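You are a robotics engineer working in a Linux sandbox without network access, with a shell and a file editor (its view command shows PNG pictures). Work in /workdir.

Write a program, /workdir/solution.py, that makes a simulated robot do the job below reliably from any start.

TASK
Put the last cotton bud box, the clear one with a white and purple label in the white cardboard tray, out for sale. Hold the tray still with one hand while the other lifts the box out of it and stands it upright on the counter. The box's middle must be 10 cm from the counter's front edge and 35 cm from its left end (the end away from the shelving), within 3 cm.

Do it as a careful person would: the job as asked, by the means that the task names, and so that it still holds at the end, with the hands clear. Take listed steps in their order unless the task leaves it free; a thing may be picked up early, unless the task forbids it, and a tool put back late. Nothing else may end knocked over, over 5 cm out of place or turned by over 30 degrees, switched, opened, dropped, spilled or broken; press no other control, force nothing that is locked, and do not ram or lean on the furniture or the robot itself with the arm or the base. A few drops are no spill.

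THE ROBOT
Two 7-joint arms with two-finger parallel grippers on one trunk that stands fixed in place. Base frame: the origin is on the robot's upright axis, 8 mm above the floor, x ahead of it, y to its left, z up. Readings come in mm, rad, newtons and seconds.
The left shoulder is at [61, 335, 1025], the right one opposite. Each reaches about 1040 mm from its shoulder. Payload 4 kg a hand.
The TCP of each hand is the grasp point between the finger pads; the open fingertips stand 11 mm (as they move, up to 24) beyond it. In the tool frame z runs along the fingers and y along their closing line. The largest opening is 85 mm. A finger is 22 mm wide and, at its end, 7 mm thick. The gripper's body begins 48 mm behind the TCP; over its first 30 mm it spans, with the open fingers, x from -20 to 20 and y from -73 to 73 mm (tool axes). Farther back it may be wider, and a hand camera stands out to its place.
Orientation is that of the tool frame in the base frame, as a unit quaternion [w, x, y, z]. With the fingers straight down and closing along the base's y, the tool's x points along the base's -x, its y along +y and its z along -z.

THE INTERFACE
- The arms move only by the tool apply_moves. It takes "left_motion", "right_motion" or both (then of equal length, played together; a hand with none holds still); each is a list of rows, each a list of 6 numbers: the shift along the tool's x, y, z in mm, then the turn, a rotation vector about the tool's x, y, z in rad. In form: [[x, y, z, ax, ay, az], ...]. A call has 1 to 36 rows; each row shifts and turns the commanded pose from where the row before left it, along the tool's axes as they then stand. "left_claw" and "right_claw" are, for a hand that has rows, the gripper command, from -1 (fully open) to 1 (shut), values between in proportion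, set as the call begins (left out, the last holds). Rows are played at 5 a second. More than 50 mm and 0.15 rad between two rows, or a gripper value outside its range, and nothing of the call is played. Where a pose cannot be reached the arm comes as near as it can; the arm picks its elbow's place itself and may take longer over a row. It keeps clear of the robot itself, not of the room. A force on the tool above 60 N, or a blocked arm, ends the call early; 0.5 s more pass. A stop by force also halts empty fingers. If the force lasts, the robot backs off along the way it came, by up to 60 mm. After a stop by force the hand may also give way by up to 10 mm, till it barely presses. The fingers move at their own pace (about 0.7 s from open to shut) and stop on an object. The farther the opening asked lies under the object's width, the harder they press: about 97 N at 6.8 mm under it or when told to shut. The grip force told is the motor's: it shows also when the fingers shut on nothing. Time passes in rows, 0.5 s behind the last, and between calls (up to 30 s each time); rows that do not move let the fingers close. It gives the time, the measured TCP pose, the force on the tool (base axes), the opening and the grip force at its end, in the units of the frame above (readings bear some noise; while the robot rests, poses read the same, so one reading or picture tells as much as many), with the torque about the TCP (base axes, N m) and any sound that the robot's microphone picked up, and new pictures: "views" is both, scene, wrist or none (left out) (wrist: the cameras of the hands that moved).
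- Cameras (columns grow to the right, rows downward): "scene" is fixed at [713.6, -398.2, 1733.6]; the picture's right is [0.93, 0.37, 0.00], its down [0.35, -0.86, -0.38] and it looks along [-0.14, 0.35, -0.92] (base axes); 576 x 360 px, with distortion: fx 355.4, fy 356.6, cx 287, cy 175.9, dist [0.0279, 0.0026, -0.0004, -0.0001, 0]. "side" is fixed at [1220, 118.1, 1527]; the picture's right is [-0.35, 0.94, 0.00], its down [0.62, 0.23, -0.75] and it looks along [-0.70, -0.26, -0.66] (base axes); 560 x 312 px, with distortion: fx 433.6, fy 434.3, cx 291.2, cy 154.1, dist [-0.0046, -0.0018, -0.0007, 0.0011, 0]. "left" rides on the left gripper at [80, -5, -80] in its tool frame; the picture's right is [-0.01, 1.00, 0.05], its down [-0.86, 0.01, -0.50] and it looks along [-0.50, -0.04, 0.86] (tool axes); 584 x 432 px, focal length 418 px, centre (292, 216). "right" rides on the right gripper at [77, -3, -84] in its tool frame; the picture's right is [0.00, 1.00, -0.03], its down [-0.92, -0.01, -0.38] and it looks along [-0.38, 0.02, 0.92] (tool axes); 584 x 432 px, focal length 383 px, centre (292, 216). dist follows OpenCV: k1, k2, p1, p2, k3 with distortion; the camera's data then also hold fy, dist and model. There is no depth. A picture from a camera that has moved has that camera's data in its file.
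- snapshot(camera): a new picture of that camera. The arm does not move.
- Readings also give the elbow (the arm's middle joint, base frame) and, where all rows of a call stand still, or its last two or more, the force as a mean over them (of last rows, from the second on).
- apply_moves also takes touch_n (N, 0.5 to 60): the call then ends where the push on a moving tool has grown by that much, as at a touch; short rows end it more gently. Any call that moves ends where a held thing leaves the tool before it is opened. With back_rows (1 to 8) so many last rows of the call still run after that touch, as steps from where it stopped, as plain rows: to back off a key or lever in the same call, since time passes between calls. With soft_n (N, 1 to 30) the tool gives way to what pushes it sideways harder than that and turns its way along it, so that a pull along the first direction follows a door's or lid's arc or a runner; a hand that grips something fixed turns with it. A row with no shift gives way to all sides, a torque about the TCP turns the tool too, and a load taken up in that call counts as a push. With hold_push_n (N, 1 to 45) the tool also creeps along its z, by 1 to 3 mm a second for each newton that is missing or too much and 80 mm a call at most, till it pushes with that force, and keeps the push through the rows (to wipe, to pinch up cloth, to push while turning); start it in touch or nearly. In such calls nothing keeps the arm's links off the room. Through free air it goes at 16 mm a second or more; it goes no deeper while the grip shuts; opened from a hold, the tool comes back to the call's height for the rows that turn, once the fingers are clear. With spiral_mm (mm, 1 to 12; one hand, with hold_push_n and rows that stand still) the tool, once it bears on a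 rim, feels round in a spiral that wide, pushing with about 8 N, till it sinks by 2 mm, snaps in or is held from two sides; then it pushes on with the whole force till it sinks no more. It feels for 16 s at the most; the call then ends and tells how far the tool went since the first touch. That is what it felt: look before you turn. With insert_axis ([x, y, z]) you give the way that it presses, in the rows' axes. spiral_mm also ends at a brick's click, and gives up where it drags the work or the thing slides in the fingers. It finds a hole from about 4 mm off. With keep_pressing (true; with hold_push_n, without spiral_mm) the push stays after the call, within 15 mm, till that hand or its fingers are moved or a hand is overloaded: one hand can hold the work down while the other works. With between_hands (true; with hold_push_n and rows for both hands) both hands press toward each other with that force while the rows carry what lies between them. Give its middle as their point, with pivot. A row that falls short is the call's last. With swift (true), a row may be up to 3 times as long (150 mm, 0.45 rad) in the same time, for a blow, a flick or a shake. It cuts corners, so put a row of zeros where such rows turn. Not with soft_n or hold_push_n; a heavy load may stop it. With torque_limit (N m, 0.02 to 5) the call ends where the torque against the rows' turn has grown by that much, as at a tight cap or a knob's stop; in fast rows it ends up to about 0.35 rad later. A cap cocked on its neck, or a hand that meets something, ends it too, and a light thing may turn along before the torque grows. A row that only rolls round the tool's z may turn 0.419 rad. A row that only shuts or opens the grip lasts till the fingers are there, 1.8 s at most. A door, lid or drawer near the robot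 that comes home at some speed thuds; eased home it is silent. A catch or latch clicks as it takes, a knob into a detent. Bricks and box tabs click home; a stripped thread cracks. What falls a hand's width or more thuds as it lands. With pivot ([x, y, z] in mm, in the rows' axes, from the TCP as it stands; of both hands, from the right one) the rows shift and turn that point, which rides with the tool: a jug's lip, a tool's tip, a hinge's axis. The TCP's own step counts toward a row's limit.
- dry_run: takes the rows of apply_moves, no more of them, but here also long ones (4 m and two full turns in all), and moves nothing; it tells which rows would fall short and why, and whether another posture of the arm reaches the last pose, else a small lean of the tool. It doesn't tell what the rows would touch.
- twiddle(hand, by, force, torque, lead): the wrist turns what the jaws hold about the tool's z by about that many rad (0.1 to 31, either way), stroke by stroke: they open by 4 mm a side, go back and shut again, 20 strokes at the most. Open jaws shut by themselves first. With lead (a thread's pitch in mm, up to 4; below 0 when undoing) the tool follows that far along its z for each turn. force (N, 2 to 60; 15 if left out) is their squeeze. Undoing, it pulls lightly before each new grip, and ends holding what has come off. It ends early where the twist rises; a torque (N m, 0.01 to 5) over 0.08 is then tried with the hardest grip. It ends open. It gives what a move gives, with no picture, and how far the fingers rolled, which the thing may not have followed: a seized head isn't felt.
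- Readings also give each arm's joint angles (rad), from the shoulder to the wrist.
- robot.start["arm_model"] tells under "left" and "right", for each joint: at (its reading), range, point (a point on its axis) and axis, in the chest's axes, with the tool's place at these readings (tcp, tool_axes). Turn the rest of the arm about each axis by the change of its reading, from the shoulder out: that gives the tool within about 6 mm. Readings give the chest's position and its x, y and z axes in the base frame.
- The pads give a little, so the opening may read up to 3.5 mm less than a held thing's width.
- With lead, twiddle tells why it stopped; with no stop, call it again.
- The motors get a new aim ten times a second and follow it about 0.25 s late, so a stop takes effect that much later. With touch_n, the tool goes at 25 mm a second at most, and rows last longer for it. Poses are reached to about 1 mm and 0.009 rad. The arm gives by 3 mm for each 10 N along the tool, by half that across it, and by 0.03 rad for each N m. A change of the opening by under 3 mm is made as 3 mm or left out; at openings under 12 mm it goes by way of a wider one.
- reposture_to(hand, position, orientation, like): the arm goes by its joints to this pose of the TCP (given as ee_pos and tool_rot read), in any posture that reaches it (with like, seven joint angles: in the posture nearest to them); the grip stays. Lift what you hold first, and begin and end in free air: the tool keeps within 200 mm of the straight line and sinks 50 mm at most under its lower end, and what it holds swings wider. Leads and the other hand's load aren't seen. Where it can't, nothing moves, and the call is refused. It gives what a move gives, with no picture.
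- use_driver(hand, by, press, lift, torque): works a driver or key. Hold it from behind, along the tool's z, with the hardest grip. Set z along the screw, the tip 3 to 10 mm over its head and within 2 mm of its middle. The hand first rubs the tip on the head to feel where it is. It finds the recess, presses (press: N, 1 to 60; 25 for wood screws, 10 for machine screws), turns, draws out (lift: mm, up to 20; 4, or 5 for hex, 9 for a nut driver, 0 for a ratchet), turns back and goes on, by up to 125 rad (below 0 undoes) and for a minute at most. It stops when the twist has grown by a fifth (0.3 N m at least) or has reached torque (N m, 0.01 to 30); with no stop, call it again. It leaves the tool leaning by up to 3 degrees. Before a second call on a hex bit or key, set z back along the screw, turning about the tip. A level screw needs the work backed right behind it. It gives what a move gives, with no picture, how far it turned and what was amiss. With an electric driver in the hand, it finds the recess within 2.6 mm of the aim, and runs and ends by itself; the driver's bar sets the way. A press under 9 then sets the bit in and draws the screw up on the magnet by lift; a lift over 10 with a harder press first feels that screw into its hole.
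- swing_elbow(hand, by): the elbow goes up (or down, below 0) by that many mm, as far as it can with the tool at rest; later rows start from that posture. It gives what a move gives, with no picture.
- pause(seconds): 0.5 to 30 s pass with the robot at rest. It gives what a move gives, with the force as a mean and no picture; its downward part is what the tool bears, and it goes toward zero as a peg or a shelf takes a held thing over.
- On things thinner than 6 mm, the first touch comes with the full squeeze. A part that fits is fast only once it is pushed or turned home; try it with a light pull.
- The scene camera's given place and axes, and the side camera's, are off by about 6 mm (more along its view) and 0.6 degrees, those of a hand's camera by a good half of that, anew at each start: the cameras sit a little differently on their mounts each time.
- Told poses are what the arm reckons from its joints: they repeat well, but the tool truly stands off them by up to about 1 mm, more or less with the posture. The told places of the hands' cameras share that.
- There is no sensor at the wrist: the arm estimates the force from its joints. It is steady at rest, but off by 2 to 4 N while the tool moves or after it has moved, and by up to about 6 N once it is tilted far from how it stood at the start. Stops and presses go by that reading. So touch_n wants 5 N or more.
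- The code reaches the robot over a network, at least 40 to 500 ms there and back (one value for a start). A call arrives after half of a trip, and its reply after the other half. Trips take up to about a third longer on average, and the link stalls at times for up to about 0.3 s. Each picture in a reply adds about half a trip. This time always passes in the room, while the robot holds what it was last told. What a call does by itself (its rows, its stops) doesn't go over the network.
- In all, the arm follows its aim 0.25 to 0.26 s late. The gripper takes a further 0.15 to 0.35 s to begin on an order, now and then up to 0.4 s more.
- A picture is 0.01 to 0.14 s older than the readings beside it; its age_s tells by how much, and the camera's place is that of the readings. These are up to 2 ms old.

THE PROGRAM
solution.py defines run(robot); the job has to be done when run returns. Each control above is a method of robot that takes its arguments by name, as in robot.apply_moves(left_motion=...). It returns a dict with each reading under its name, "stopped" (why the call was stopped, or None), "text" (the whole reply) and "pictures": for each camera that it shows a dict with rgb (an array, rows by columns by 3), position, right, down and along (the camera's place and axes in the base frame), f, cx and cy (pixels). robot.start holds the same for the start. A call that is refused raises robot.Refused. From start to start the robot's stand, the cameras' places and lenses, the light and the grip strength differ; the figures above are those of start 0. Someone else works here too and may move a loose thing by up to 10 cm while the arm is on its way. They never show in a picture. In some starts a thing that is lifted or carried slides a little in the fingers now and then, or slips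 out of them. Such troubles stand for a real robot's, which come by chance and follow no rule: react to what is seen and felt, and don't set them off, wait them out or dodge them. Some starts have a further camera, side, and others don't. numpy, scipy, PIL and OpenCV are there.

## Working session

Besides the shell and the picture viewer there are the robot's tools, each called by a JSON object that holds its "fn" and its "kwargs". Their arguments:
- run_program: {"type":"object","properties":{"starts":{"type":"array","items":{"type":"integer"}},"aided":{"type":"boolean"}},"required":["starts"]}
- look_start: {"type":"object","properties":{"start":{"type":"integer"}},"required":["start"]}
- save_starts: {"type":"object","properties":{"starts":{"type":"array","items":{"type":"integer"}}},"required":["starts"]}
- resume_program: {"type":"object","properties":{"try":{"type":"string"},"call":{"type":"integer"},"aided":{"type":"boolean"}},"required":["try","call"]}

Start 0 reads:
time_s: 0.0
left_ee_pos: [443.9, 119.1, 1128.1]
left_tool_rot: [0.0, 0.0, 1.0, 0.0]
left_ft_force: [0.0, 0.0, 0.0]
left_torque: [0.0, 0.0, 0.0]
left_grip_width: 85.2
left_gripper_force: 0.1
left_joint angles: [0.175, 0.34, -0.499, 1.223, 0.161, 1.616, 2.499]
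left_elbow: [196.2, 312.0, 1422.0]
right_ee_pos: [413.5, -201.2, 1108.7]
right_tool_rot: [0.001, 0.0, 1.0, 0.001]
right_ft_force: [0.0, 0.0, 0.0]
right_torque: [0.0, 0.0, 0.0]
right_grip_width: 85.2
right_gripper_force: 0.0
right_joint angles: [-0.229, 0.209, -0.724, 1.477, 0.138, 1.504, 2.649]
right_elbow: [140.1, -355.8, 1436.9]
chest position: [0.0, -0.0, 1024.9]
chest axes: [[1.0, 0.0, 0.0], [0.0, 1.0, 0.0], [0.0, 0.0, 1.0]]
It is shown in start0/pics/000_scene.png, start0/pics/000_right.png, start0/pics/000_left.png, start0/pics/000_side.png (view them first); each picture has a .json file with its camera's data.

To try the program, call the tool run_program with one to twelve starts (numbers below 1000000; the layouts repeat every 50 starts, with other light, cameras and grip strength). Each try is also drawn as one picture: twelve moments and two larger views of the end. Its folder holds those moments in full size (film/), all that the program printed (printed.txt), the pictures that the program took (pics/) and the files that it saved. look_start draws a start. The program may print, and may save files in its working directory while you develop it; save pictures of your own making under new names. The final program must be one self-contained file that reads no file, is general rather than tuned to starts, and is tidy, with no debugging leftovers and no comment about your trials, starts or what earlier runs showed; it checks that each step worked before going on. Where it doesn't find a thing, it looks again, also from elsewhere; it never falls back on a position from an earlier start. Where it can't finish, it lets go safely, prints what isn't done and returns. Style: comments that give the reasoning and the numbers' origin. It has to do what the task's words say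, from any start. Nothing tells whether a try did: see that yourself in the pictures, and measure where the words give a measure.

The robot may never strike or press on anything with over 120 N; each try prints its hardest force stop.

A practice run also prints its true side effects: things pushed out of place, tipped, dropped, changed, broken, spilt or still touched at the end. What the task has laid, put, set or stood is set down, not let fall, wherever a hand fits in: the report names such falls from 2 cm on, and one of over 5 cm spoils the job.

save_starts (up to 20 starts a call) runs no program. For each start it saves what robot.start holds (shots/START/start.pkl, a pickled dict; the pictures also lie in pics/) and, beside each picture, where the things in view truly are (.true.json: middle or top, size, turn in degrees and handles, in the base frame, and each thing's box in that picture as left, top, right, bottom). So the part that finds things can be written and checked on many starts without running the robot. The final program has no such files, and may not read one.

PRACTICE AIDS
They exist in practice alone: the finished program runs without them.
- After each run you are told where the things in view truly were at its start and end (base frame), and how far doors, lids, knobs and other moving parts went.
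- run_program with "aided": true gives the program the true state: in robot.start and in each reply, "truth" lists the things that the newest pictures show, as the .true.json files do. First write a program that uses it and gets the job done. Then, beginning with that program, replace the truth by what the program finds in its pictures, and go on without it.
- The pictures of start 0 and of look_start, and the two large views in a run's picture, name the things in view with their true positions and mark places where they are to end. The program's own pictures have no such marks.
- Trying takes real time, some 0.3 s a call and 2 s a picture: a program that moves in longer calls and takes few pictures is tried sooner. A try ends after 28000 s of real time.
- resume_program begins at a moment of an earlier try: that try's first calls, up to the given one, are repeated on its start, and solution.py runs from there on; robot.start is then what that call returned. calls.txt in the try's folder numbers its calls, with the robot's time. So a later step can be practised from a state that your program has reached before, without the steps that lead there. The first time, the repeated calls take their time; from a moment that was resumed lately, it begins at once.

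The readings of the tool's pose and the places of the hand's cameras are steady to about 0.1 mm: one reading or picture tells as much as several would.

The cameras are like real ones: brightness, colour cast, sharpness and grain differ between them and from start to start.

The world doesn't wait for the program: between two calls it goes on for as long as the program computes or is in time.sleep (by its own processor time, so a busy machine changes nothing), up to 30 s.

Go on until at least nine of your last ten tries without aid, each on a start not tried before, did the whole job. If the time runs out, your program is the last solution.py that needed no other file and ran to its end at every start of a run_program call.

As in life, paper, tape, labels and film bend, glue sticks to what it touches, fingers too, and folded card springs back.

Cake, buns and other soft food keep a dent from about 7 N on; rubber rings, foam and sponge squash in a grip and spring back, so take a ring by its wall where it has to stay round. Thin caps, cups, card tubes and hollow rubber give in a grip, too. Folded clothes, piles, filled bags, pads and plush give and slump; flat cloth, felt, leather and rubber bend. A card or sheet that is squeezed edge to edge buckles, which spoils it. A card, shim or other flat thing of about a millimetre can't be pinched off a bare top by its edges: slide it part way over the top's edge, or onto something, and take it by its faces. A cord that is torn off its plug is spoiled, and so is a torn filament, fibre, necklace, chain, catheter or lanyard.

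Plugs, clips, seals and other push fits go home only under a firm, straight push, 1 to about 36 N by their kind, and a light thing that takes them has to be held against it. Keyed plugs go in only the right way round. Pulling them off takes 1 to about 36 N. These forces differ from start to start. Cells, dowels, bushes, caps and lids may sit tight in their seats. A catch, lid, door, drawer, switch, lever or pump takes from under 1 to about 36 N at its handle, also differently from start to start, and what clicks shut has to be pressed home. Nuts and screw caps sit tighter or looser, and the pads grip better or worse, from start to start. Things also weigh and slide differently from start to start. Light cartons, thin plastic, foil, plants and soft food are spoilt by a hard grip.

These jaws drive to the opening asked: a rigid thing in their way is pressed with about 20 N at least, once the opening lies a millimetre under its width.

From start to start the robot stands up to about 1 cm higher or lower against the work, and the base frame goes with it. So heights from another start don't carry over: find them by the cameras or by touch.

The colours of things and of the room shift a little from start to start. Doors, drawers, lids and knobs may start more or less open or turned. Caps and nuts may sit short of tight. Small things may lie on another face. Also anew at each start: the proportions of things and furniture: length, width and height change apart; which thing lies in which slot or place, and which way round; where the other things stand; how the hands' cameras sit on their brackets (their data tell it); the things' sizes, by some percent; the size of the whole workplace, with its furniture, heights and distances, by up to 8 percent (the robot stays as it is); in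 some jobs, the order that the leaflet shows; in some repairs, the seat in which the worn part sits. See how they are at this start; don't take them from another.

```bash
cd /workdir; ls -laR . | head -50; for f in start0/pics/*.json; do echo $f; cat $f; echo; done
```

```text
.:
total 16
drwxr-xr-x  4 agent agent 4096 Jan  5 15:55 .
drwxr-xr-x 22 root  root  4096 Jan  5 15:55 ..
drwxr-xr-x  2 agent agent 4096 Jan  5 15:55 pics
drwxr-xr-x  3 agent agent 4096 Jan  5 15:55 start0

./pics:
total 8
drwxr-xr-x 2 agent agent 4096 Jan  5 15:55 .
drwxr-xr-x 4 agent agent 4096 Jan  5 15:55 ..

./start0:
total 12
drwxr-xr-x 3 agent agent 4096 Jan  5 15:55 .
drwxr-xr-x 4 agent agent 4096 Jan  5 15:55 ..
drwxr-xr-x 2 agent agent 4096 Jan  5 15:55 pics

./start0/pics:
total 1204
drwxr-xr-x 2 agent agent   4096 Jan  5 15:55 .
drwxr-xr-x 3 agent agent   4096 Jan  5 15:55 ..
-rw-r--r-- 1 agent agent    195 Jan  1  1970 000_left.json
-rw-r--r-- 1 agent agent 373817 Jan  1  1970 000_left.png
-rw-r--r-- 1 agent agent    196 Jan  1  1970 000_right.json
-rw-r--r-- 1 agent agent 259394 Jan  1  1970 000_right.png
-rw-r--r-- 1 agent agent    275 Jan  1  1970 000_scene.json
-rw-r--r-- 1 agent agent 302312 Jan  1  1970 000_scene.png
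-rw-r--r-- 1 agent agent    277 Jan  1  1970 000_side.json
-rw-r--r-- 1 agent agent 263857 Jan  1  1970 000_side.png
start0/pics/000_left.json
{"position": [364.4, 113.1, 1207.9], "right": [0.0102, 0.999, -0.0439], "down": [0.864, 0.0132, 0.5034], "along": [0.5035, -0.0431, -0.8629], "f": 417.7, "cx": 292.0, "cy": 216.0, "age_s": 0.119}
start0/pics/000_right.json
{"position": [336.7, -205.0, 1192.3], "right": [0.0026, 0.9996, 0.029], "down": [0.9226, -0.0135, 0.3855], "along": [0.3858, 0.0257, -0.9222], "f": 382.7, "cx": 292.0, "cy": 216.0, "age_s": 0.122}
start0/pics/000_scene.json
{"position": [713.6, -398.2, 1733.6], "right": [0.9272, 0.3745, 0.0], "down": [0.3462, -0.8571, -0.3816], "along": [-0.1429, 0.3538, -0.9243], "f": 355.4, "cx": 287.0, "cy": 175.9, "fy": 356.6, "dist": [0.0279, 0.0026, -0.0004, -0.0001, 0], "model": "radial", "age_s": 0.111}
start0/pics/000_side.json
{"position": [1220.0, 118.1, 1527.0], "right": [-0.3531, 0.9356, 0.0], "down": [0.6204, 0.2341, -0.7485], "along": [-0.7003, -0.2643, -0.6631], "f": 433.6, "cx": 291.2, "cy": 154.1, "fy": 434.3, "dist": [-0.0046, -0.0018, -0.0007, 0.0011, 0], "model": "radial", "age_s": 0.131}
```

View /workdir/start0/pics/000_scene.png

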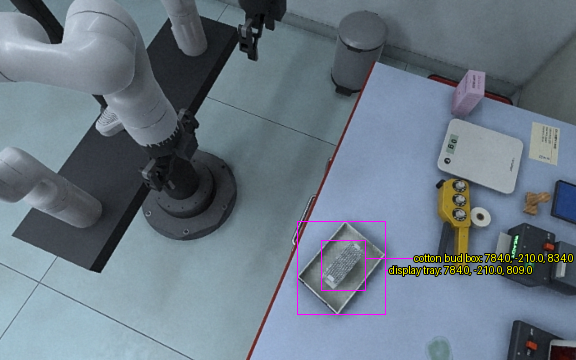

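View /workdir/start0/pics/000_right.png

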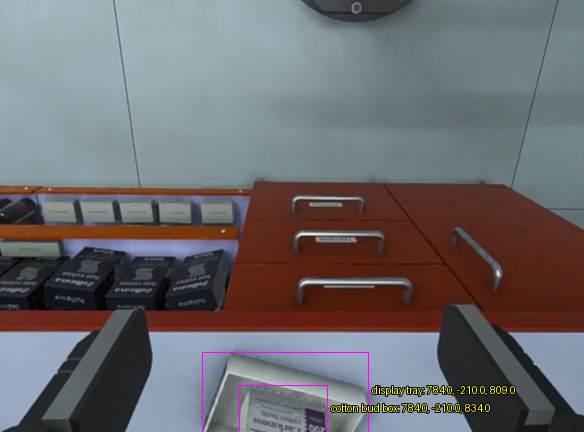

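View /workdir/start0/pics/000_left.png

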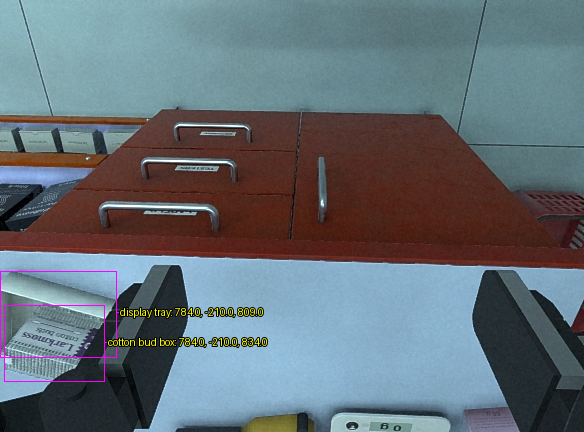

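View /workdir/start0/pics/000_side.png

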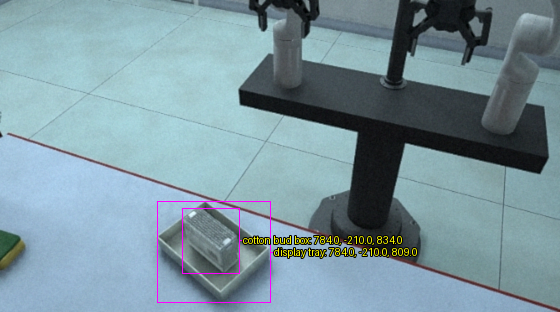

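{"fn": "save_starts", "kwargs": {"starts": [0,1,2,3,4,5,6,7,8,9,10,11,12,13,14,15,16,17,18,19]}}

```text
shots/0: start.pkl, pics/000_scene.true.json, pics/000_right.true.json, pics/000_left.true.json, pics/000_side.true.json
shots/1: start.pkl, pics/000_scene.true.json, pics/000_right.true.json, pics/000_left.true.json, pics/000_side.true.json
shots/2: start.pkl, pics/000_scene.true.json, pics/000_right.true.json, pics/000_left.true.json, pics/000_side.true.json
shots/3: start.pkl, pics/000_scene.true.json, pics/000_right.true.json, pics/000_left.true.json, pics/000_side.true.json
shots/4: start.pkl, pics/000_scene.true.json, pics/000_right.true.json, pics/000_left.true.json, pics/000_side.true.json
shots/5: start.pkl, pics/000_scene.true.json, pics/000_right.true.json, pics/000_left.true.json, pics/000_side.true.json
shots/6: start.pkl, pics/000_scene.true.json, pics/000_right.true.json, pics/000_left.true.json, pics/000_side.true.json
shots/7: start.pkl, pics/000_scene.true.json, pics/000_right.true.json, pics/000_left.true.json, pics/000_side.true.json
shots/8: start.pkl, pics/000_scene.true.json, pics/000_right.true.json, pics/000_left.true.json, pics/000_side.true.json
shots/9: start.pkl, pics/000_scene.true.json, pics/000_right.true.json, pics/000_left.true.json, pics/000_side.true.json
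shots/10: start.pkl, pics/000_scene.true.json, pics/000_right.true.json, pics/000_left.true.json, pics/000_side.true.json
shots/11: start.pkl, pics/000_scene.true.json, pics/000_right.true.json, pics/000_left.true.json, pics/000_side.true.json
shots/12: start.pkl, pics/000_scene.true.json, pics/000_right.true.json, pics/000_left.true.json, pics/000_side.true.json
shots/13: start.pkl, pics/000_scene.true.json, pics/000_right.true.json, pics/000_left.true.json, pics/000_side.true.json
shots/14: start.pkl, pics/000_scene.true.json, pics/000_right.true.json, pics/000_left.true.json, pics/000_side.true.json
shots/15: start.pkl, pics/000_scene.true.json, pics/000_right.true.json, pics/000_left.true.json, pics/000_side.true.json
shots/16: start.pkl, pics/000_scene.true.json, pics/000_right.true.json, pics/000_left.true.json, pics/000_side.true.json
shots/17: start.pkl, pics/000_scene.true.json, pics/000_right.true.json, pics/000_left.true.json, pics/000_side.true.json
shots/18: start.pkl, pics/000_scene.true.json, pics/000_right.true.json, pics/000_left.true.json, pics/000_side.true.json
shots/19: start.pkl, pics/000_scene.true.json, pics/000_right.true.json, pics/000_left.true.json, pics/000_side.true.json
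```

{"fn": "look_start", "kwargs": {"start": 1}}

```text
time_s: 0.0
left_ee_pos: [446.4, 110.4, 1084.1]
left_tool_rot: [0.0, -0.001, 1.0, 0.0]
left_ft_force: [0.0, 0.0, 0.0]
left_torque: [0.0, 0.0, 0.0]
left_grip_width: 85.1
left_gripper_force: 0.0
left_joint angles: [0.178, 0.363, -0.504, 1.337, 0.173, 1.487, 2.47]
left_elbow: [205.0, 309.9, 1418.8]
right_ee_pos: [411.4, -205.2, 1151.0]
right_tool_rot: [0.0, 0.002, 1.0, 0.0]
right_ft_force: [0.0, 0.0, 0.0]
right_torque: [0.0, 0.0, 0.0]
right_grip_width: 85.1
right_gripper_force: 0.2
right_joint angles: [-0.229, 0.199, -0.723, 1.351, 0.131, 1.639, 2.663]
right_elbow: [134.9, -355.1, 1438.0]
chest position: [-0.0, -0.1, 1024.8]
chest axes: [[1.0, 0.0, 0.0], [0.0, 1.0, 0.0], [0.0, 0.0, 1.0]]
pictures: runs/002_start1/pics/000_scene.png, runs/002_start1/pics/000_right.png, runs/002_start1/pics/000_left.png, runs/002_start1/pics/000_side.png
```

```bash
cd /workdir; for i in 0 1; do for f in shots/$i/pics/*.true.json; do echo $f; cat $f; echo; done; done; ls shots/0 shots/0/pics; python3 -c "
import pickle
d=pickle.load(open('shots/0/start.pkl','rb'))
for k,v in d.items():
    if k=='pictures':
        for c,p in v.items(): print(c,{a:(b.shape if hasattr(b,'shape') else b) for a,b in p.items()})
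    else: print(k,repr(v))
"; nproc; free -g; python3 -c "import cv2,scipy,numpy,sys;print(cv2.__version__,scipy.__version__,numpy.__version__,sys.version)"; pip list 2>/dev/null
```

```text
shots/0/pics/000_left.true.json
{"time_s": 0.0, "things": [{"name": "display tray", "centre": [784.0, -210.0, 809.0], "size": [129.0, 189.0, 35.0], "yaw": -20.0, "tilt": 0, "foot_top_z": [792.0, 827.0], "box": [0, 271, 116, 357]}, {"name": "cotton bud box", "centre": [784.0, -210.0, 834.0], "size": [107.0, 43.0, 76.0], "yaw": -110.0, "tilt": 0, "foot_top_z": [796.0, 872.0], "box": [4, 305, 104, 381]}, {"name": "stocking counter", "top": [1029.0, -233.0, 792.0], "size": [1352.0, 730.0], "yaw": -91.0}]}
shots/0/pics/000_right.true.json
{"time_s": 0.0, "things": [{"name": "display tray", "centre": [784.0, -210.0, 809.0], "size": [129.0, 189.0, 35.0], "yaw": -20.0, "tilt": 0, "foot_top_z": [792.0, 827.0], "box": [202, 352, 368, 432]}, {"name": "cotton bud box", "centre": [784.0, -210.0, 834.0], "size": [107.0, 43.0, 76.0], "yaw": -110.0, "tilt": 0, "foot_top_z": [796.0, 872.0], "box": [239, 385, 327, 432]}, {"name": "stocking counter", "top": [1029.0, -233.0, 792.0], "size": [1352.0, 730.0], "yaw": -91.0}]}
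shots/0/pics/000_scene.true.json
{"time_s": 0.0, "things": [{"name": "display tray", "centre": [784.0, -210.0, 809.0], "size": [129.0, 189.0, 35.0], "yaw": -20.0, "tilt": 0, "foot_top_z": [792.0, 827.0], "box": [297, 221, 385, 314]}, {"name": "cotton bud box", "centre": [784.0, -210.0, 834.0], "size": [107.0, 43.0, 76.0], "yaw": -110.0, "tilt": 0, "foot_top_z": [796.0, 872.0], "box": [321, 240, 365, 290]}, {"name": "stocking counter", "top": [1029.0, -233.0, 792.0], "size": [1352.0, 730.0], "yaw": -91.0}]}
shots/0/pics/000_side.true.json
{"time_s": 0.0, "things": [{"name": "display tray", "centre": [784.0, -210.0, 809.0], "size": [129.0, 189.0, 35.0], "yaw": -20.0, "tilt": 0, "foot_top_z": [792.0, 827.0], "box": [157, 201, 270, 302]}, {"name": "cotton bud box", "centre": [784.0, -210.0, 834.0], "size": [107.0, 43.0, 76.0], "yaw": -110.0, "tilt": 0, "foot_top_z": [796.0, 872.0], "box": [182, 208, 239, 273]}, {"name": "stocking counter", "top": [1029.0, -233.0, 792.0], "size": [1352.0, 730.0], "yaw": -91.0}]}
shots/1/pics/000_left.true.json
{"time_s": 0.0, "things": [{"name": "display tray", "centre": [696.0, -166.0, 809.0], "size": [126.0, 187.0, 34.0], "yaw": -11.0, "tilt": 0, "foot_top_z": [792.0, 826.0], "box": [0, 341, 152, 403]}, {"name": "cotton bud box", "centre": [696.0, -166.0, 833.0], "size": [105.0, 42.0, 75.0], "yaw": -101.0, "tilt": 0, "foot_top_z": [796.0, 871.0], "box": [0, 377, 103, 432]}, {"name": "stocking counter", "top": [927.0, -201.0, 792.0], "size": [1328.0, 717.0], "yaw": -92.0}]}
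shots/1/pics/000_right.true.json
{"time_s": 0.0, "things": [{"name": "display tray", "centre": [696.0, -166.0, 809.0], "size": [126.0, 187.0, 34.0], "yaw": -11.0, "tilt": 0, "foot_top_z": [792.0, 826.0], "box": [241, 259, 389, 358]}, {"name": "cotton bud box", "centre": [696.0, -166.0, 833.0], "size": [105.0, 42.0, 75.0], "yaw": -101.0, "tilt": 0, "foot_top_z": [796.0, 871.0], "box": [274, 289, 359, 358]}, {"name": "stocking counter", "top": [927.0, -201.0, 792.0], "size": [1328.0, 717.0], "yaw": -92.0}]}
shots/1/pics/000_scene.true.json
{"time_s": 0.0, "things": [{"name": "display tray", "centre": [696.0, -166.0, 809.0], "size": [126.0, 187.0, 34.0], "yaw": -11.0, "tilt": 0, "foot_top_z": [792.0, 826.0], "box": [220, 215, 325, 306]}, {"name": "cotton bud box", "centre": [696.0, -166.0, 833.0], "size": [105.0, 42.0, 75.0], "yaw": -101.0, "tilt": 0, "foot_top_z": [796.0, 871.0], "box": [244, 235, 300, 279]}, {"name": "stocking counter", "top": [927.0, -201.0, 792.0], "size": [1328.0, 717.0], "yaw": -92.0}]}
shots/1/pics/000_side.true.json
{"time_s": 0.0, "things": [{"name": "display tray", "centre": [696.0, -166.0, 809.0], "size": [126.0, 187.0, 34.0], "yaw": -11.0, "tilt": 0, "foot_top_z": [792.0, 826.0], "box": [189, 158, 248, 228]}, {"name": "cotton bud box", "centre": [696.0, -166.0, 833.0], "size": [105.0, 42.0, 75.0], "yaw": -101.0, "tilt": 0, "foot_top_z": [796.0, 871.0], "box": [204, 155, 229, 211]}, {"name": "stocking counter", "top": [927.0, -201.0, 792.0], "size": [1328.0, 717.0], "yaw": -92.0}]}
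shots/0:
pics
start.pkl

shots/0/pics:
000_left.json
000_left.png
000_left.true.json
000_right.json
000_right.png
000_right.true.json
000_scene.json
000_scene.png
000_scene.true.json
000_side.json
000_side.png
000_side.true.json
stopped None
text 'time_s: 0.0\nleft_ee_pos: [443.9, 119.1, 1128.1]\nleft_tool_rot: [0.0, 0.0, 1.0, 0.0]\nleft_ft_force: [0.0, 0.0, 0.0]\nleft_torque: [0.0, 0.0, 0.0]\nleft_grip_width: 85.2\nleft_gripper_force: 0.1\nleft_joint angles: [0.175, 0.34, -0.499, 1.223, 0.161, 1.616, 2.499]\nleft_elbow: [196.2, 312.0, 1422.0]\nright_ee_pos: [413.5, -201.2, 1108.7]\nright_tool_rot: [0.001, 0.0, 1.0, 0.001]\nright_ft_force: [0.0, 0.0, 0.0]\nright_torque: [0.0, 0.0, 0.0]\nright_grip_width: 85.2\nright_gripper_force: 0.0\nright_joint angles: [-0.229, 0.209, -0.724, 1.477, 0.138, 1.504, 2.649]\nright_elbow: [140.1, -355.8, 1436.9]\nchest position: [0.0, -0.0, 1024.9]\nchest axes: [[1.0, 0.0, 0.0], [0.0, 1.0, 0.0], [0.0, 0.0, 1.0]]'
time_s 0.0
left_ee_pos [443.9, 119.1, 1128.1]
left_tool_rot [0.0, 0.0, 1.0, 0.0]
left_ft_force [0.0, 0.0, 0.0]
left_torque [0.0, 0.0, 0.0]
left_grip_width 85.2
left_gripper_force 0.1
left_joint angles [0.175, 0.34, -0.499, 1.223, 0.161, 1.616, 2.499]
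left_elbow [196.2, 312.0, 1422.0]
right_ee_pos [413.5, -201.2, 1108.7]
right_tool_rot [0.001, 0.0, 1.0, 0.001]
right_ft_force [0.0, 0.0, 0.0]
right_torque [0.0, 0.0, 0.0]
right_grip_width 85.2
right_gripper_force 0.0
right_joint angles [-0.229, 0.209, -0.724, 1.477, 0.138, 1.504, 2.649]
right_elbow [140.1, -355.8, 1436.9]
chest position [0.0, -0.0, 1024.9]
chest axes [[1.0, 0.0, 0.0], [0.0, 1.0, 0.0], [0.0, 0.0, 1.0]]
scene {'position': (3,), 'right': (3,), 'down': (3,), 'along': (3,), 'f': 355.4, 'cx': 287.0, 'cy': 175.9, 'fy': 356.6, 'dist': (5,), 'model': 'radial', 'age_s': 0.111, 'rgb': (360, 576, 3)}
right {'position': (3,), 'right': (3,), 'down': (3,), 'along': (3,), 'f': 382.7, 'cx': 292.0, 'cy': 216.0, 'age_s': 0.122, 'rgb': (432, 584, 3)}
left {'position': (3,), 'right': (3,), 'down': (3,), 'along': (3,), 'f': 417.7, 'cx': 292.0, 'cy': 216.0, 'age_s': 0.119, 'rgb': (432, 584, 3)}
side {'position': (3,), 'right': (3,), 'down': (3,), 'along': (3,), 'f': 433.6, 'cx': 291.2, 'cy': 154.1, 'fy': 434.3, 'dist': (5,), 'model': 'radial', 'age_s': 0.131, 'rgb': (312, 560, 3)}
arm_model {'left': {'at': [0.17471, 0.33999, -0.49864, 1.22417, 0.16022, 1.61583, 2.49984], 'range': [[-3.05433, 3.05433], [-2.19911, 2.19911], [-3.05433, 3.05433], [0.03491, 2.53073], [-3.05433, 3.05433], [-2.04204, 2.04204], [-3.05433, 3.05433]], 'point': [[60.0, 330.0, -128.4], [60.9, 335.3, 0.0], [131.1, 329.4, 198.3], [196.4, 312.2, 397.7], [359.4, 182.5, 408.1], [444.1, 119.0, 412.8], [443.9, 118.9, 245.4]], 'axis': [[0.0, 0.0, -1.0], [0.1737, 0.9848, 0.0], [0.3284, -0.0579, 0.9428], [0.5967, 0.7865, -0.1595], [0.8002, -0.598, 0.0449], [0.5986, 0.8011, -0.0001], [-0.0001, 0.0, -1.0]], 'slides': [False, False, False, False, False, False, False], 'tcp': [443.9, 118.9, 103.3], 'tool_axes': [[-1.0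, 0.0, 0.0001], [0.0, 1.0, 0.0], [-0.0001, 0.0, -1.0]]}, 'right': {'at': [-0.22899, 0.20996, -0.72396, 1.4769, 0.13858, 1.505, 2.64871], 'range': [[-3.05433, 3.05433], [-2.19911, 2.19911], [-3.05433, 3.05433], [0.03491, 2.53073], [-3.05433, 3.05433], [-2.04204, 2.04204], [-3.05433, 3.05433]], 'point': [[60.0, -330.0, -128.4], [58.8, -335.2, 0.0], [100.0, -351.4, 205.8], [139.8, -355.8, 412.4], [320.1, -251.8, 400.0], [413.2, -201.6, 393.2], [413.4, -201.2, 225.8]], 'axis': [[0.0, 0.0, 1.0], [0.2271, 0.9739, 0.0], [-0.203, 0.0473, -0.978], [-0.4608, 0.8767, 0.1381], [-0.8792, -0.4722, 0.0637], [-0.4731, 0.881, 0.0003], [-0.0016, -0.0012, 1.0]], 'slides': [False, False, False, False, False, False, False], 'tcp': [413.6, -201.1, 83.7], 'tool_axes': [[-1.0, 0.0, -0.0016], [0.0, 1.0, 0.0012], [0.0016, 0.0012, -1.0]]}}
2
               total        used        free      shared  buff/cache   available
Mem:               3           0           3           0           0           3
Swap:              0           0           0
4.12.0 1.16.1 2.3.5 3.13.15 (main, Aug  5 2026, 12:25:43) [GCC 15.3.0]
```

View /workdir/runs/002_start1/pics/000_scene.png

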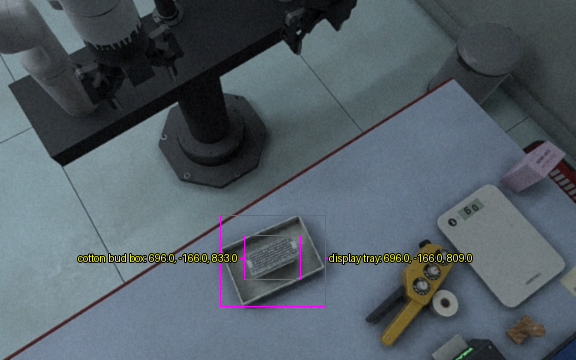

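{"fn": "save_starts", "kwargs": {"starts": [20,21,22,23,24,25,26,27,28,29,30,31,32,33,34,35]}}

```text
shots/20: start.pkl, pics/000_scene.true.json, pics/000_right.true.json, pics/000_left.true.json, pics/000_side.true.json
shots/21: start.pkl, pics/000_scene.true.json, pics/000_right.true.json, pics/000_left.true.json, pics/000_side.true.json
shots/22: start.pkl, pics/000_scene.true.json, pics/000_right.true.json, pics/000_left.true.json, pics/000_side.true.json
shots/23: start.pkl, pics/000_scene.true.json, pics/000_right.true.json, pics/000_left.true.json, pics/000_side.true.json
shots/24: start.pkl, pics/000_scene.true.json, pics/000_right.true.json, pics/000_left.true.json, pics/000_side.true.json
shots/25: start.pkl, pics/000_scene.true.json, pics/000_right.true.json, pics/000_left.true.json, pics/000_side.true.json
shots/26: start.pkl, pics/000_scene.true.json, pics/000_right.true.json, pics/000_left.true.json, pics/000_side.true.json
shots/27: start.pkl, pics/000_scene.true.json, pics/000_right.true.json, pics/000_left.true.json, pics/000_side.true.json
shots/28: start.pkl, pics/000_scene.true.json, pics/000_right.true.json, pics/000_left.true.json, pics/000_side.true.json
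shots/29: start.pkl, pics/000_scene.true.json, pics/000_right.true.json, pics/000_left.true.json, pics/000_side.true.json
shots/30: start.pkl, pics/000_scene.true.json, pics/000_right.true.json, pics/000_left.true.json, pics/000_side.true.json
shots/31: start.pkl, pics/000_scene.true.json, pics/000_right.true.json, pics/000_left.true.json, pics/000_side.true.json
shots/32: start.pkl, pics/000_scene.true.json, pics/000_right.true.json, pics/000_left.true.json, pics/000_side.true.json
shots/33: start.pkl, pics/000_scene.true.json, pics/000_right.true.json, pics/000_left.true.json, pics/000_side.true.json
shots/34: start.pkl, pics/000_scene.true.json, pics/000_right.true.json, pics/000_left.true.json, pics/000_side.true.json
shots/35: start.pkl, pics/000_scene.true.json, pics/000_right.true.json, pics/000_left.true.json, pics/000_side.true.json
```

```bash
cd /workdir; mkdir -p dev; cat > dev/summ.py <<'E'
import json,glob,pickle,numpy as np,cv2,os
ids=sorted(int(x) for x in os.listdir('shots'))
ims=[]
for i in ids:
    th={}
    for f in glob.glob(f'shots/{i}/pics/*.true.json'):
        for t in json.load(open(f))['things']: th[t['name']]=t
    d=pickle.load(open(f'shots/{i}/start.pkl','rb'))
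    c=th['stocking counter'];t=th['display tray'];b=th['cotton bud box']
    a=np.radians(c['yaw']);u=np.array([np.cos(a),np.sin(a)]);v=np.array([-u[1],u[0]])
    corner=np.array(c['top'][:2])-u*c['size'][0]/2-v*c['size'][1]/2
    goal=corner+350*u+100*v
    rel=np.array(t['centre'][:2])-corner
    print(i,list(d['pictures']),len(th),'z',c['top'][2],c['yaw'],'corner',corner.round(),'goal',goal.round(),'tray',t['centre'][:2],t['size'],t['yaw'],'rel',round(rel@u),round(rel@v),'box',np.array(b['centre'][:2])-t['centre'][:2],b['size'],b['yaw']-t['yaw'],b['tilt'],b['foot_top_z'][0]-c['top'][2])
    im=cv2.resize(d['pictures']['scene']['rgb'][:,:,::-1],(480,300));cv2.putText(im,str(i),(5,20),0,.7,(0,255,255),2);ims.append(im)
for k in range(0,len(ims),12):
    g=ims[k:k+12];g+= [g[0]*0]*(12-len(g))
    cv2.imwrite(f'dev/scenes{k//12}.png',np.vstack([np.hstack(g[j:j+3]) for j in range(0,12,3)]))
E
python3 dev/summ.py
```

```text
0 ['scene', 'right', 'left', 'side'] 3 z 792.0 -91.0 corner [676. 449.] goal [770.  98.] tray [784.0, -210.0] [129.0, 189.0, 35.0] -20.0 rel 657 120 box [0. 0.] [107.0, 43.0, 76.0] -90.0 0 4.0
1 ['scene', 'right', 'left', 'side'] 3 z 792.0 -92.0 corner [592. 475.] goal [680. 122.] tray [696.0, -166.0] [126.0, 187.0, 34.0] -11.0 rel 637 126 box [0. 0.] [105.0, 42.0, 75.0] -90.0 0 4.0
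2 ['scene', 'right', 'left', 'side'] 3 z 819.0 -95.0 corner [661. 427.] goal [730.  69.] tray [733.0, -238.0] [130.0, 194.0, 36.0] -14.0 rel 656 130 box [0. 0.] [109.0, 44.0, 77.0] -90.0 0 5.0
3 ['scene', 'right', 'left', 'side'] 3 z 806.0 -95.0 corner [618. 496.] goal [687. 138.] tray [688.0, -163.0] [131.0, 193.0, 36.0] -21.0 rel 650 127 box [0. 0.] [109.0, 44.0, 77.0] -90.0 0 4.0
4 ['scene', 'right', 'left', 'side'] 3 z 783.0 -97.0 corner [706. 379.] goal [763.  20.] tray [743.0, -274.0] [128.0, 189.0, 35.0] 8.0 rel 644 116 box [0. 0.] [107.0, 43.0, 76.0] -90.0 0 4.0
5 ['scene', 'right', 'left', 'side'] 3 z 783.0 -96.0 corner [718. 440.] goal [781.  81.] tray [778.0, -218.0] [126.0, 187.0, 34.0] -21.0 rel 648 128 box [0. 0.] [105.0, 42.0, 75.0] -90.0 0 4.0
6 ['scene', 'right', 'left', 'side'] 3 z 790.0 -91.0 corner [672. 482.] goal [766. 131.] tray [775.0, -174.0] [129.0, 188.0, 35.0] 0.0 rel 654 114 box [0. 0.] [107.0, 43.0, 76.0] -90.0 0 4.0
7 ['scene', 'right', 'left', 'side'] 3 z 775.0 -86.0 corner [561. 482.] goal [686. 140.] tray [717.0, -134.0] [126.0, 187.0, 34.0] 3.0 rel 626 112 box [0. 0.] [105.0, 42.0, 75.0] -90.0 0 4.0
8 ['scene', 'right', 'left', 'side'] 3 z 802.0 -87.0 corner [587. 581.] goal [705. 237.] tray [733.0, -71.0] [128.0, 190.0, 35.0] -7.0 rel 659 112 box [0. 0.] [107.0, 43.0, 76.0] -90.0 0 4.0
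9 ['scene', 'right', 'left', 'side'] 3 z 805.0 -92.0 corner [606. 508.] goal [694. 155.] tray [693.0, -141.0] [127.0, 191.0, 35.0] -19.0 rel 645 109 box [0. 0.] [107.0, 43.0, 76.0] -90.0 0 4.0
10 ['scene', 'right', 'left', 'side'] 3 z 821.0 -89.0 corner [643. 513.] goal [749. 165.] tray [766.0, -142.0] [130.0, 192.0, 36.0] 18.0 rel 657 111 box [11. -3.] [109.0, 44.0, 77.0] -107.0 0 4.0
11 ['scene', 'right', 'left', 'side'] 3 z 787.0 -89.0 corner [626. 542.] goal [732. 194.] tray [752.0, -86.0] [125.0, 186.0, 34.0] -4.0 rel 630 115 box [0. 0.] [105.0, 42.0, 74.0] -90.0 0 4.0
12 ['scene', 'right', 'left', 'side'] 3 z 792.0 -83.0 corner [596. 534.] goal [738. 199.] tray [797.0, -91.0] [127.0, 189.0, 35.0] 19.0 rel 645 124 box [0. 0.] [107.0, 43.0, 76.0] -90.0 0 4.0
13 ['scene', 'right', 'left', 'side'] 3 z 782.0 -86.0 corner [535. 588.] goal [660. 245.] tray [712.0, -64.0] [127.0, 191.0, 35.0] -7.0 rel 662 131 box [0. 0.] [107.0, 43.0, 76.0] -90.0 0 4.0
14 ['scene', 'right', 'left', 'side'] 3 z 797.0 -95.0 corner [670. 411.] goal [739.  54.] tray [744.0, -241.0] [129.0, 190.0, 35.0] -20.0 rel 644 131 box [0. 0.] [107.0, 43.0, 76.0] -90.0 0 4.0
15 ['scene', 'right', 'left', 'side'] 3 z 798.0 -94.0 corner [669. 497.] goal [745. 141.] tray [751.0, -150.0] [129.0, 190.0, 35.0] -24.0 rel 640 127 box [0. 0.] [107.0, 43.0, 76.0] -90.0 0 4.0
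16 ['scene', 'right', 'left', 'side'] 3 z 804.0 -93.0 corner [690. 524.] goal [772. 170.] tray [781.0, -135.0] [128.0, 189.0, 35.0] -10.0 rel 654 125 box [0. 0.] [107.0, 43.0, 76.0] -90.0 0 4.0
17 ['scene', 'right', 'left', 'side'] 3 z 784.0 -88.0 corner [650. 496.] goal [762. 149.] tray [797.0, -124.0] [125.0, 186.0, 34.0] 20.0 rel 624 126 box [0. 0.] [105.0, 42.0, 74.0] -90.0 0 4.0
18 ['scene', 'right', 'left', 'side'] 3 z 805.0 -85.0 corner [570. 598.] goal [700. 258.] tray [739.0, -45.0] [127.0, 191.0, 35.0] 15.0 rel 655 113 box [0. 0.] [107.0, 43.0, 76.0] -90.0 0 4.0
19 ['scene', 'right', 'left', 'side'] 3 z 775.0 -90.0 corner [649. 539.] goal [749. 189.] tray [755.0, -105.0] [126.0, 186.0, 34.0] -9.0 rel 644 106 box [0. 0.] [105.0, 42.0, 74.0] -90.0 0 3.0
20 ['scene', 'right', 'left', 'side'] 3 z 822.0 -94.0 corner [685. 464.] goal [760. 108.] tray [752.0, -197.0] [131.0, 194.0, 36.0] -16.0 rel 655 113 box [0. 0.] [109.0, 44.0, 78.0] -90.0 0 4.0Traceback (most recent call last):
  File "/workdir/dev/summ.py", line 9, in <module>
    c=th['stocking counter'];t=th['display tray'];b=th['cotton bud box']
      ~~^^^^^^^^^^^^^^^^^^^^
KeyError: 'stocking counter'
```

```bash
cd /workdir; cat shots/21/pics/*.true.json; sed -i "s/    c=th\['stocking counter'\]/    th.setdefault('stocking counter',dict(top=[0,0,0],size=[0,0],yaw=0)); c=th['stocking counter']/" dev/summ.py; python3 dev/summ.py | tail -16
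```

```text
{"time_s": 0.0, "things": [{"name": "display tray", "centre": [765.0, -220.0, 817.0], "size": [129.0, 189.0, 35.0], "yaw": 13.0, "tilt": 0, "foot_top_z": [800.0, 835.0], "box": [0, 353, 18, 403]}, {"name": "cotton bud box", "centre": [765.0, -220.0, 842.0], "size": [107.0, 43.0, 76.0], "yaw": -77.0, "tilt": 0, "foot_top_z": [804.0, 880.0]}]}{"time_s": 0.0, "things": [{"name": "display tray", "centre": [765.0, -220.0, 817.0], "size": [129.0, 189.0, 35.0], "yaw": 13.0, "tilt": 0, "foot_top_z": [800.0, 835.0], "box": [257, 368, 430, 432]}, {"name": "cotton bud box", "centre": [765.0, -220.0, 842.0], "size": [107.0, 43.0, 76.0], "yaw": -77.0, "tilt": 0, "foot_top_z": [804.0, 880.0], "box": [301, 402, 394, 432]}]}{"time_s": 0.0, "things": [{"name": "display tray", "centre": [765.0, -220.0, 817.0], "size": [129.0, 189.0, 35.0], "yaw": 13.0, "tilt": 0, "foot_top_z": [800.0, 835.0], "box": [148, 265, 254, 338]}, {"name": "cotton bud box", "centre": [765.0, -220.0, 842.0], "size": [107.0, 43.0, 76.0], "yaw": -77.0, "tilt": 0, "foot_top_z": [804.0, 880.0], "box": [167, 283, 232, 314]}]}{"time_s": 0.0, "things": [{"name": "display tray", "centre": [765.0, -220.0, 817.0], "size": [129.0, 189.0, 35.0], "yaw": 13.0, "tilt": 0, "foot_top_z": [800.0, 835.0], "box": [230, 189, 325, 279]}, {"name": "cotton bud box", "centre": [765.0, -220.0, 842.0], "size": [107.0, 43.0, 76.0], "yaw": -77.0, "tilt": 0, "foot_top_z": [804.0, 880.0], "box": [256, 194, 301, 253]}]}20 ['scene', 'right', 'left', 'side'] 3 z 822.0 -94.0 corner [685. 464.] goal [760. 108.] tray [752.0, -197.0] [131.0, 194.0, 36.0] -16.0 rel 655 113 box [0. 0.] [109.0, 44.0, 78.0] -90.0 0 4.0
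21 ['scene', 'right', 'left', 'side'] 3 z 0 0 corner [0. 0.] goal [350. 100.] tray [765.0, -220.0] [129.0, 189.0, 35.0] 13.0 rel 765 -220 box [0. 0.] [107.0, 43.0, 76.0] -90.0 0 804.0
22 ['scene', 'right', 'left', 'side'] 3 z 797.0 -87.0 corner [586. 533.] goal [704. 189.] tray [738.0, -120.0] [128.0, 191.0, 35.0] 12.0 rel 660 118 box [0. 0.] [107.0, 43.0, 76.0] -90.0 0 4.0
23 ['scene', 'right', 'left', 'side'] 3 z 804.0 -84.0 corner [537. 594.] goal [673. 256.] tray [729.0, -36.0] [127.0, 191.0, 35.0] 11.0 rel 646 125 box [0. 0.] [107.0, 43.0, 76.0] -90.0 0 4.0
24 ['scene', 'right', 'left', 'side'] 3 z 812.0 -90.0 corner [617. 486.] goal [717. 136.] tray [731.0, -180.0] [130.0, 193.0, 36.0] -6.0 rel 666 114 box [0. 0.] [109.0, 44.0, 77.0] -90.0 0 4.0
25 ['scene', 'right', 'left', 'side'] 3 z 792.0 -84.0 corner [561. 513.] goal [697. 176.] tray [736.0, -115.0] [126.0, 187.0, 34.0] 14.0 rel 643 108 box [0. 0.] [105.0, 42.0, 75.0] -90.0 0 4.0
26 ['scene', 'right', 'left', 'side'] 3 z 777.0 -87.0 corner [636. 494.] goal [754. 150.] tray [774.0, -135.0] [125.0, 186.0, 34.0] -10.0 rel 635 105 box [0. 0.] [105.0, 42.0, 74.0] -90.0 0 4.0
27 ['scene', 'right', 'left', 'side'] 3 z 799.0 -84.0 corner [558. 558.] goal [694. 220.] tray [755.0, -83.0] [129.0, 191.0, 35.0] -4.0 rel 658 129 box [0. 0.] [107.0, 43.0, 76.0] -90.0 0 4.0
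28 ['scene', 'right', 'left', 'side'] 3 z 785.0 -93.0 corner [614. 436.] goal [696.  81.] tray [703.0, -209.0] [125.0, 186.0, 34.0] -19.0 rel 639 123 box [0. 0.] [105.0, 42.0, 74.0] -90.0 0 4.0
29 ['scene', 'right', 'left', 'side'] 3 z 797.0 -90.0 corner [580. 494.] goal [680. 144.] tray [704.0, -151.0] [127.0, 188.0, 35.0] -11.0 rel 646 123 box [0. 0.] [107.0, 43.0, 76.0] -90.0 0 4.0
30 ['scene', 'right', 'left', 'side'] 3 z 791.0 -83.0 corner [555. 570.] goal [697. 235.] tray [755.0, -36.0] [125.0, 186.0, 34.0] 12.0 rel 626 124 box [0. 0.] [105.0, 42.0, 74.0] -90.0 0 4.0
31 ['scene', 'right', 'left', 'side'] 3 z 793.0 -90.0 corner [662. 482.] goal [762. 132.] tray [789.0, -156.0] [127.0, 188.0, 35.0] 6.0 rel 638 127 box [0. 0.] [107.0, 43.0, 76.0] -90.0 0 4.0
32 ['scene', 'right', 'left', 'side'] 3 z 777.0 -86.0 corner [587. 493.] goal [712. 151.] tray [739.0, -126.0] [126.0, 187.0, 34.0] 12.0 rel 628 108 box [0. 0.] [105.0, 42.0, 75.0] -90.0 0 4.0
33 ['scene', 'right', 'left', 'side'] 3 z 803.0 -96.0 corner [641. 483.] goal [704. 125.] tray [688.0, -170.0] [129.0, 189.0, 35.0] -12.0 rel 645 115 box [0. 0.] [107.0, 43.0, 76.0] -90.0 0 4.0
34 ['scene', 'right', 'left', 'side'] 3 z 785.0 -86.0 corner [567. 549.] goal [691. 207.] tray [720.0, -75.0] [125.0, 186.0, 34.0] 13.0 rel 633 109 box [0. 0.] [105.0, 42.0, 74.0] -90.0 0 4.0
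35 ['scene', 'right', 'left', 'side'] 3 z 825.0 -95.0 corner [618. 478.] goal [687. 120.] tray [677.0, -182.0] [130.0, 194.0, 36.0] -20.0 rel 652 116 box [0. 0.] [109.0, 44.0, 77.0] -90.0 0 4.0
```

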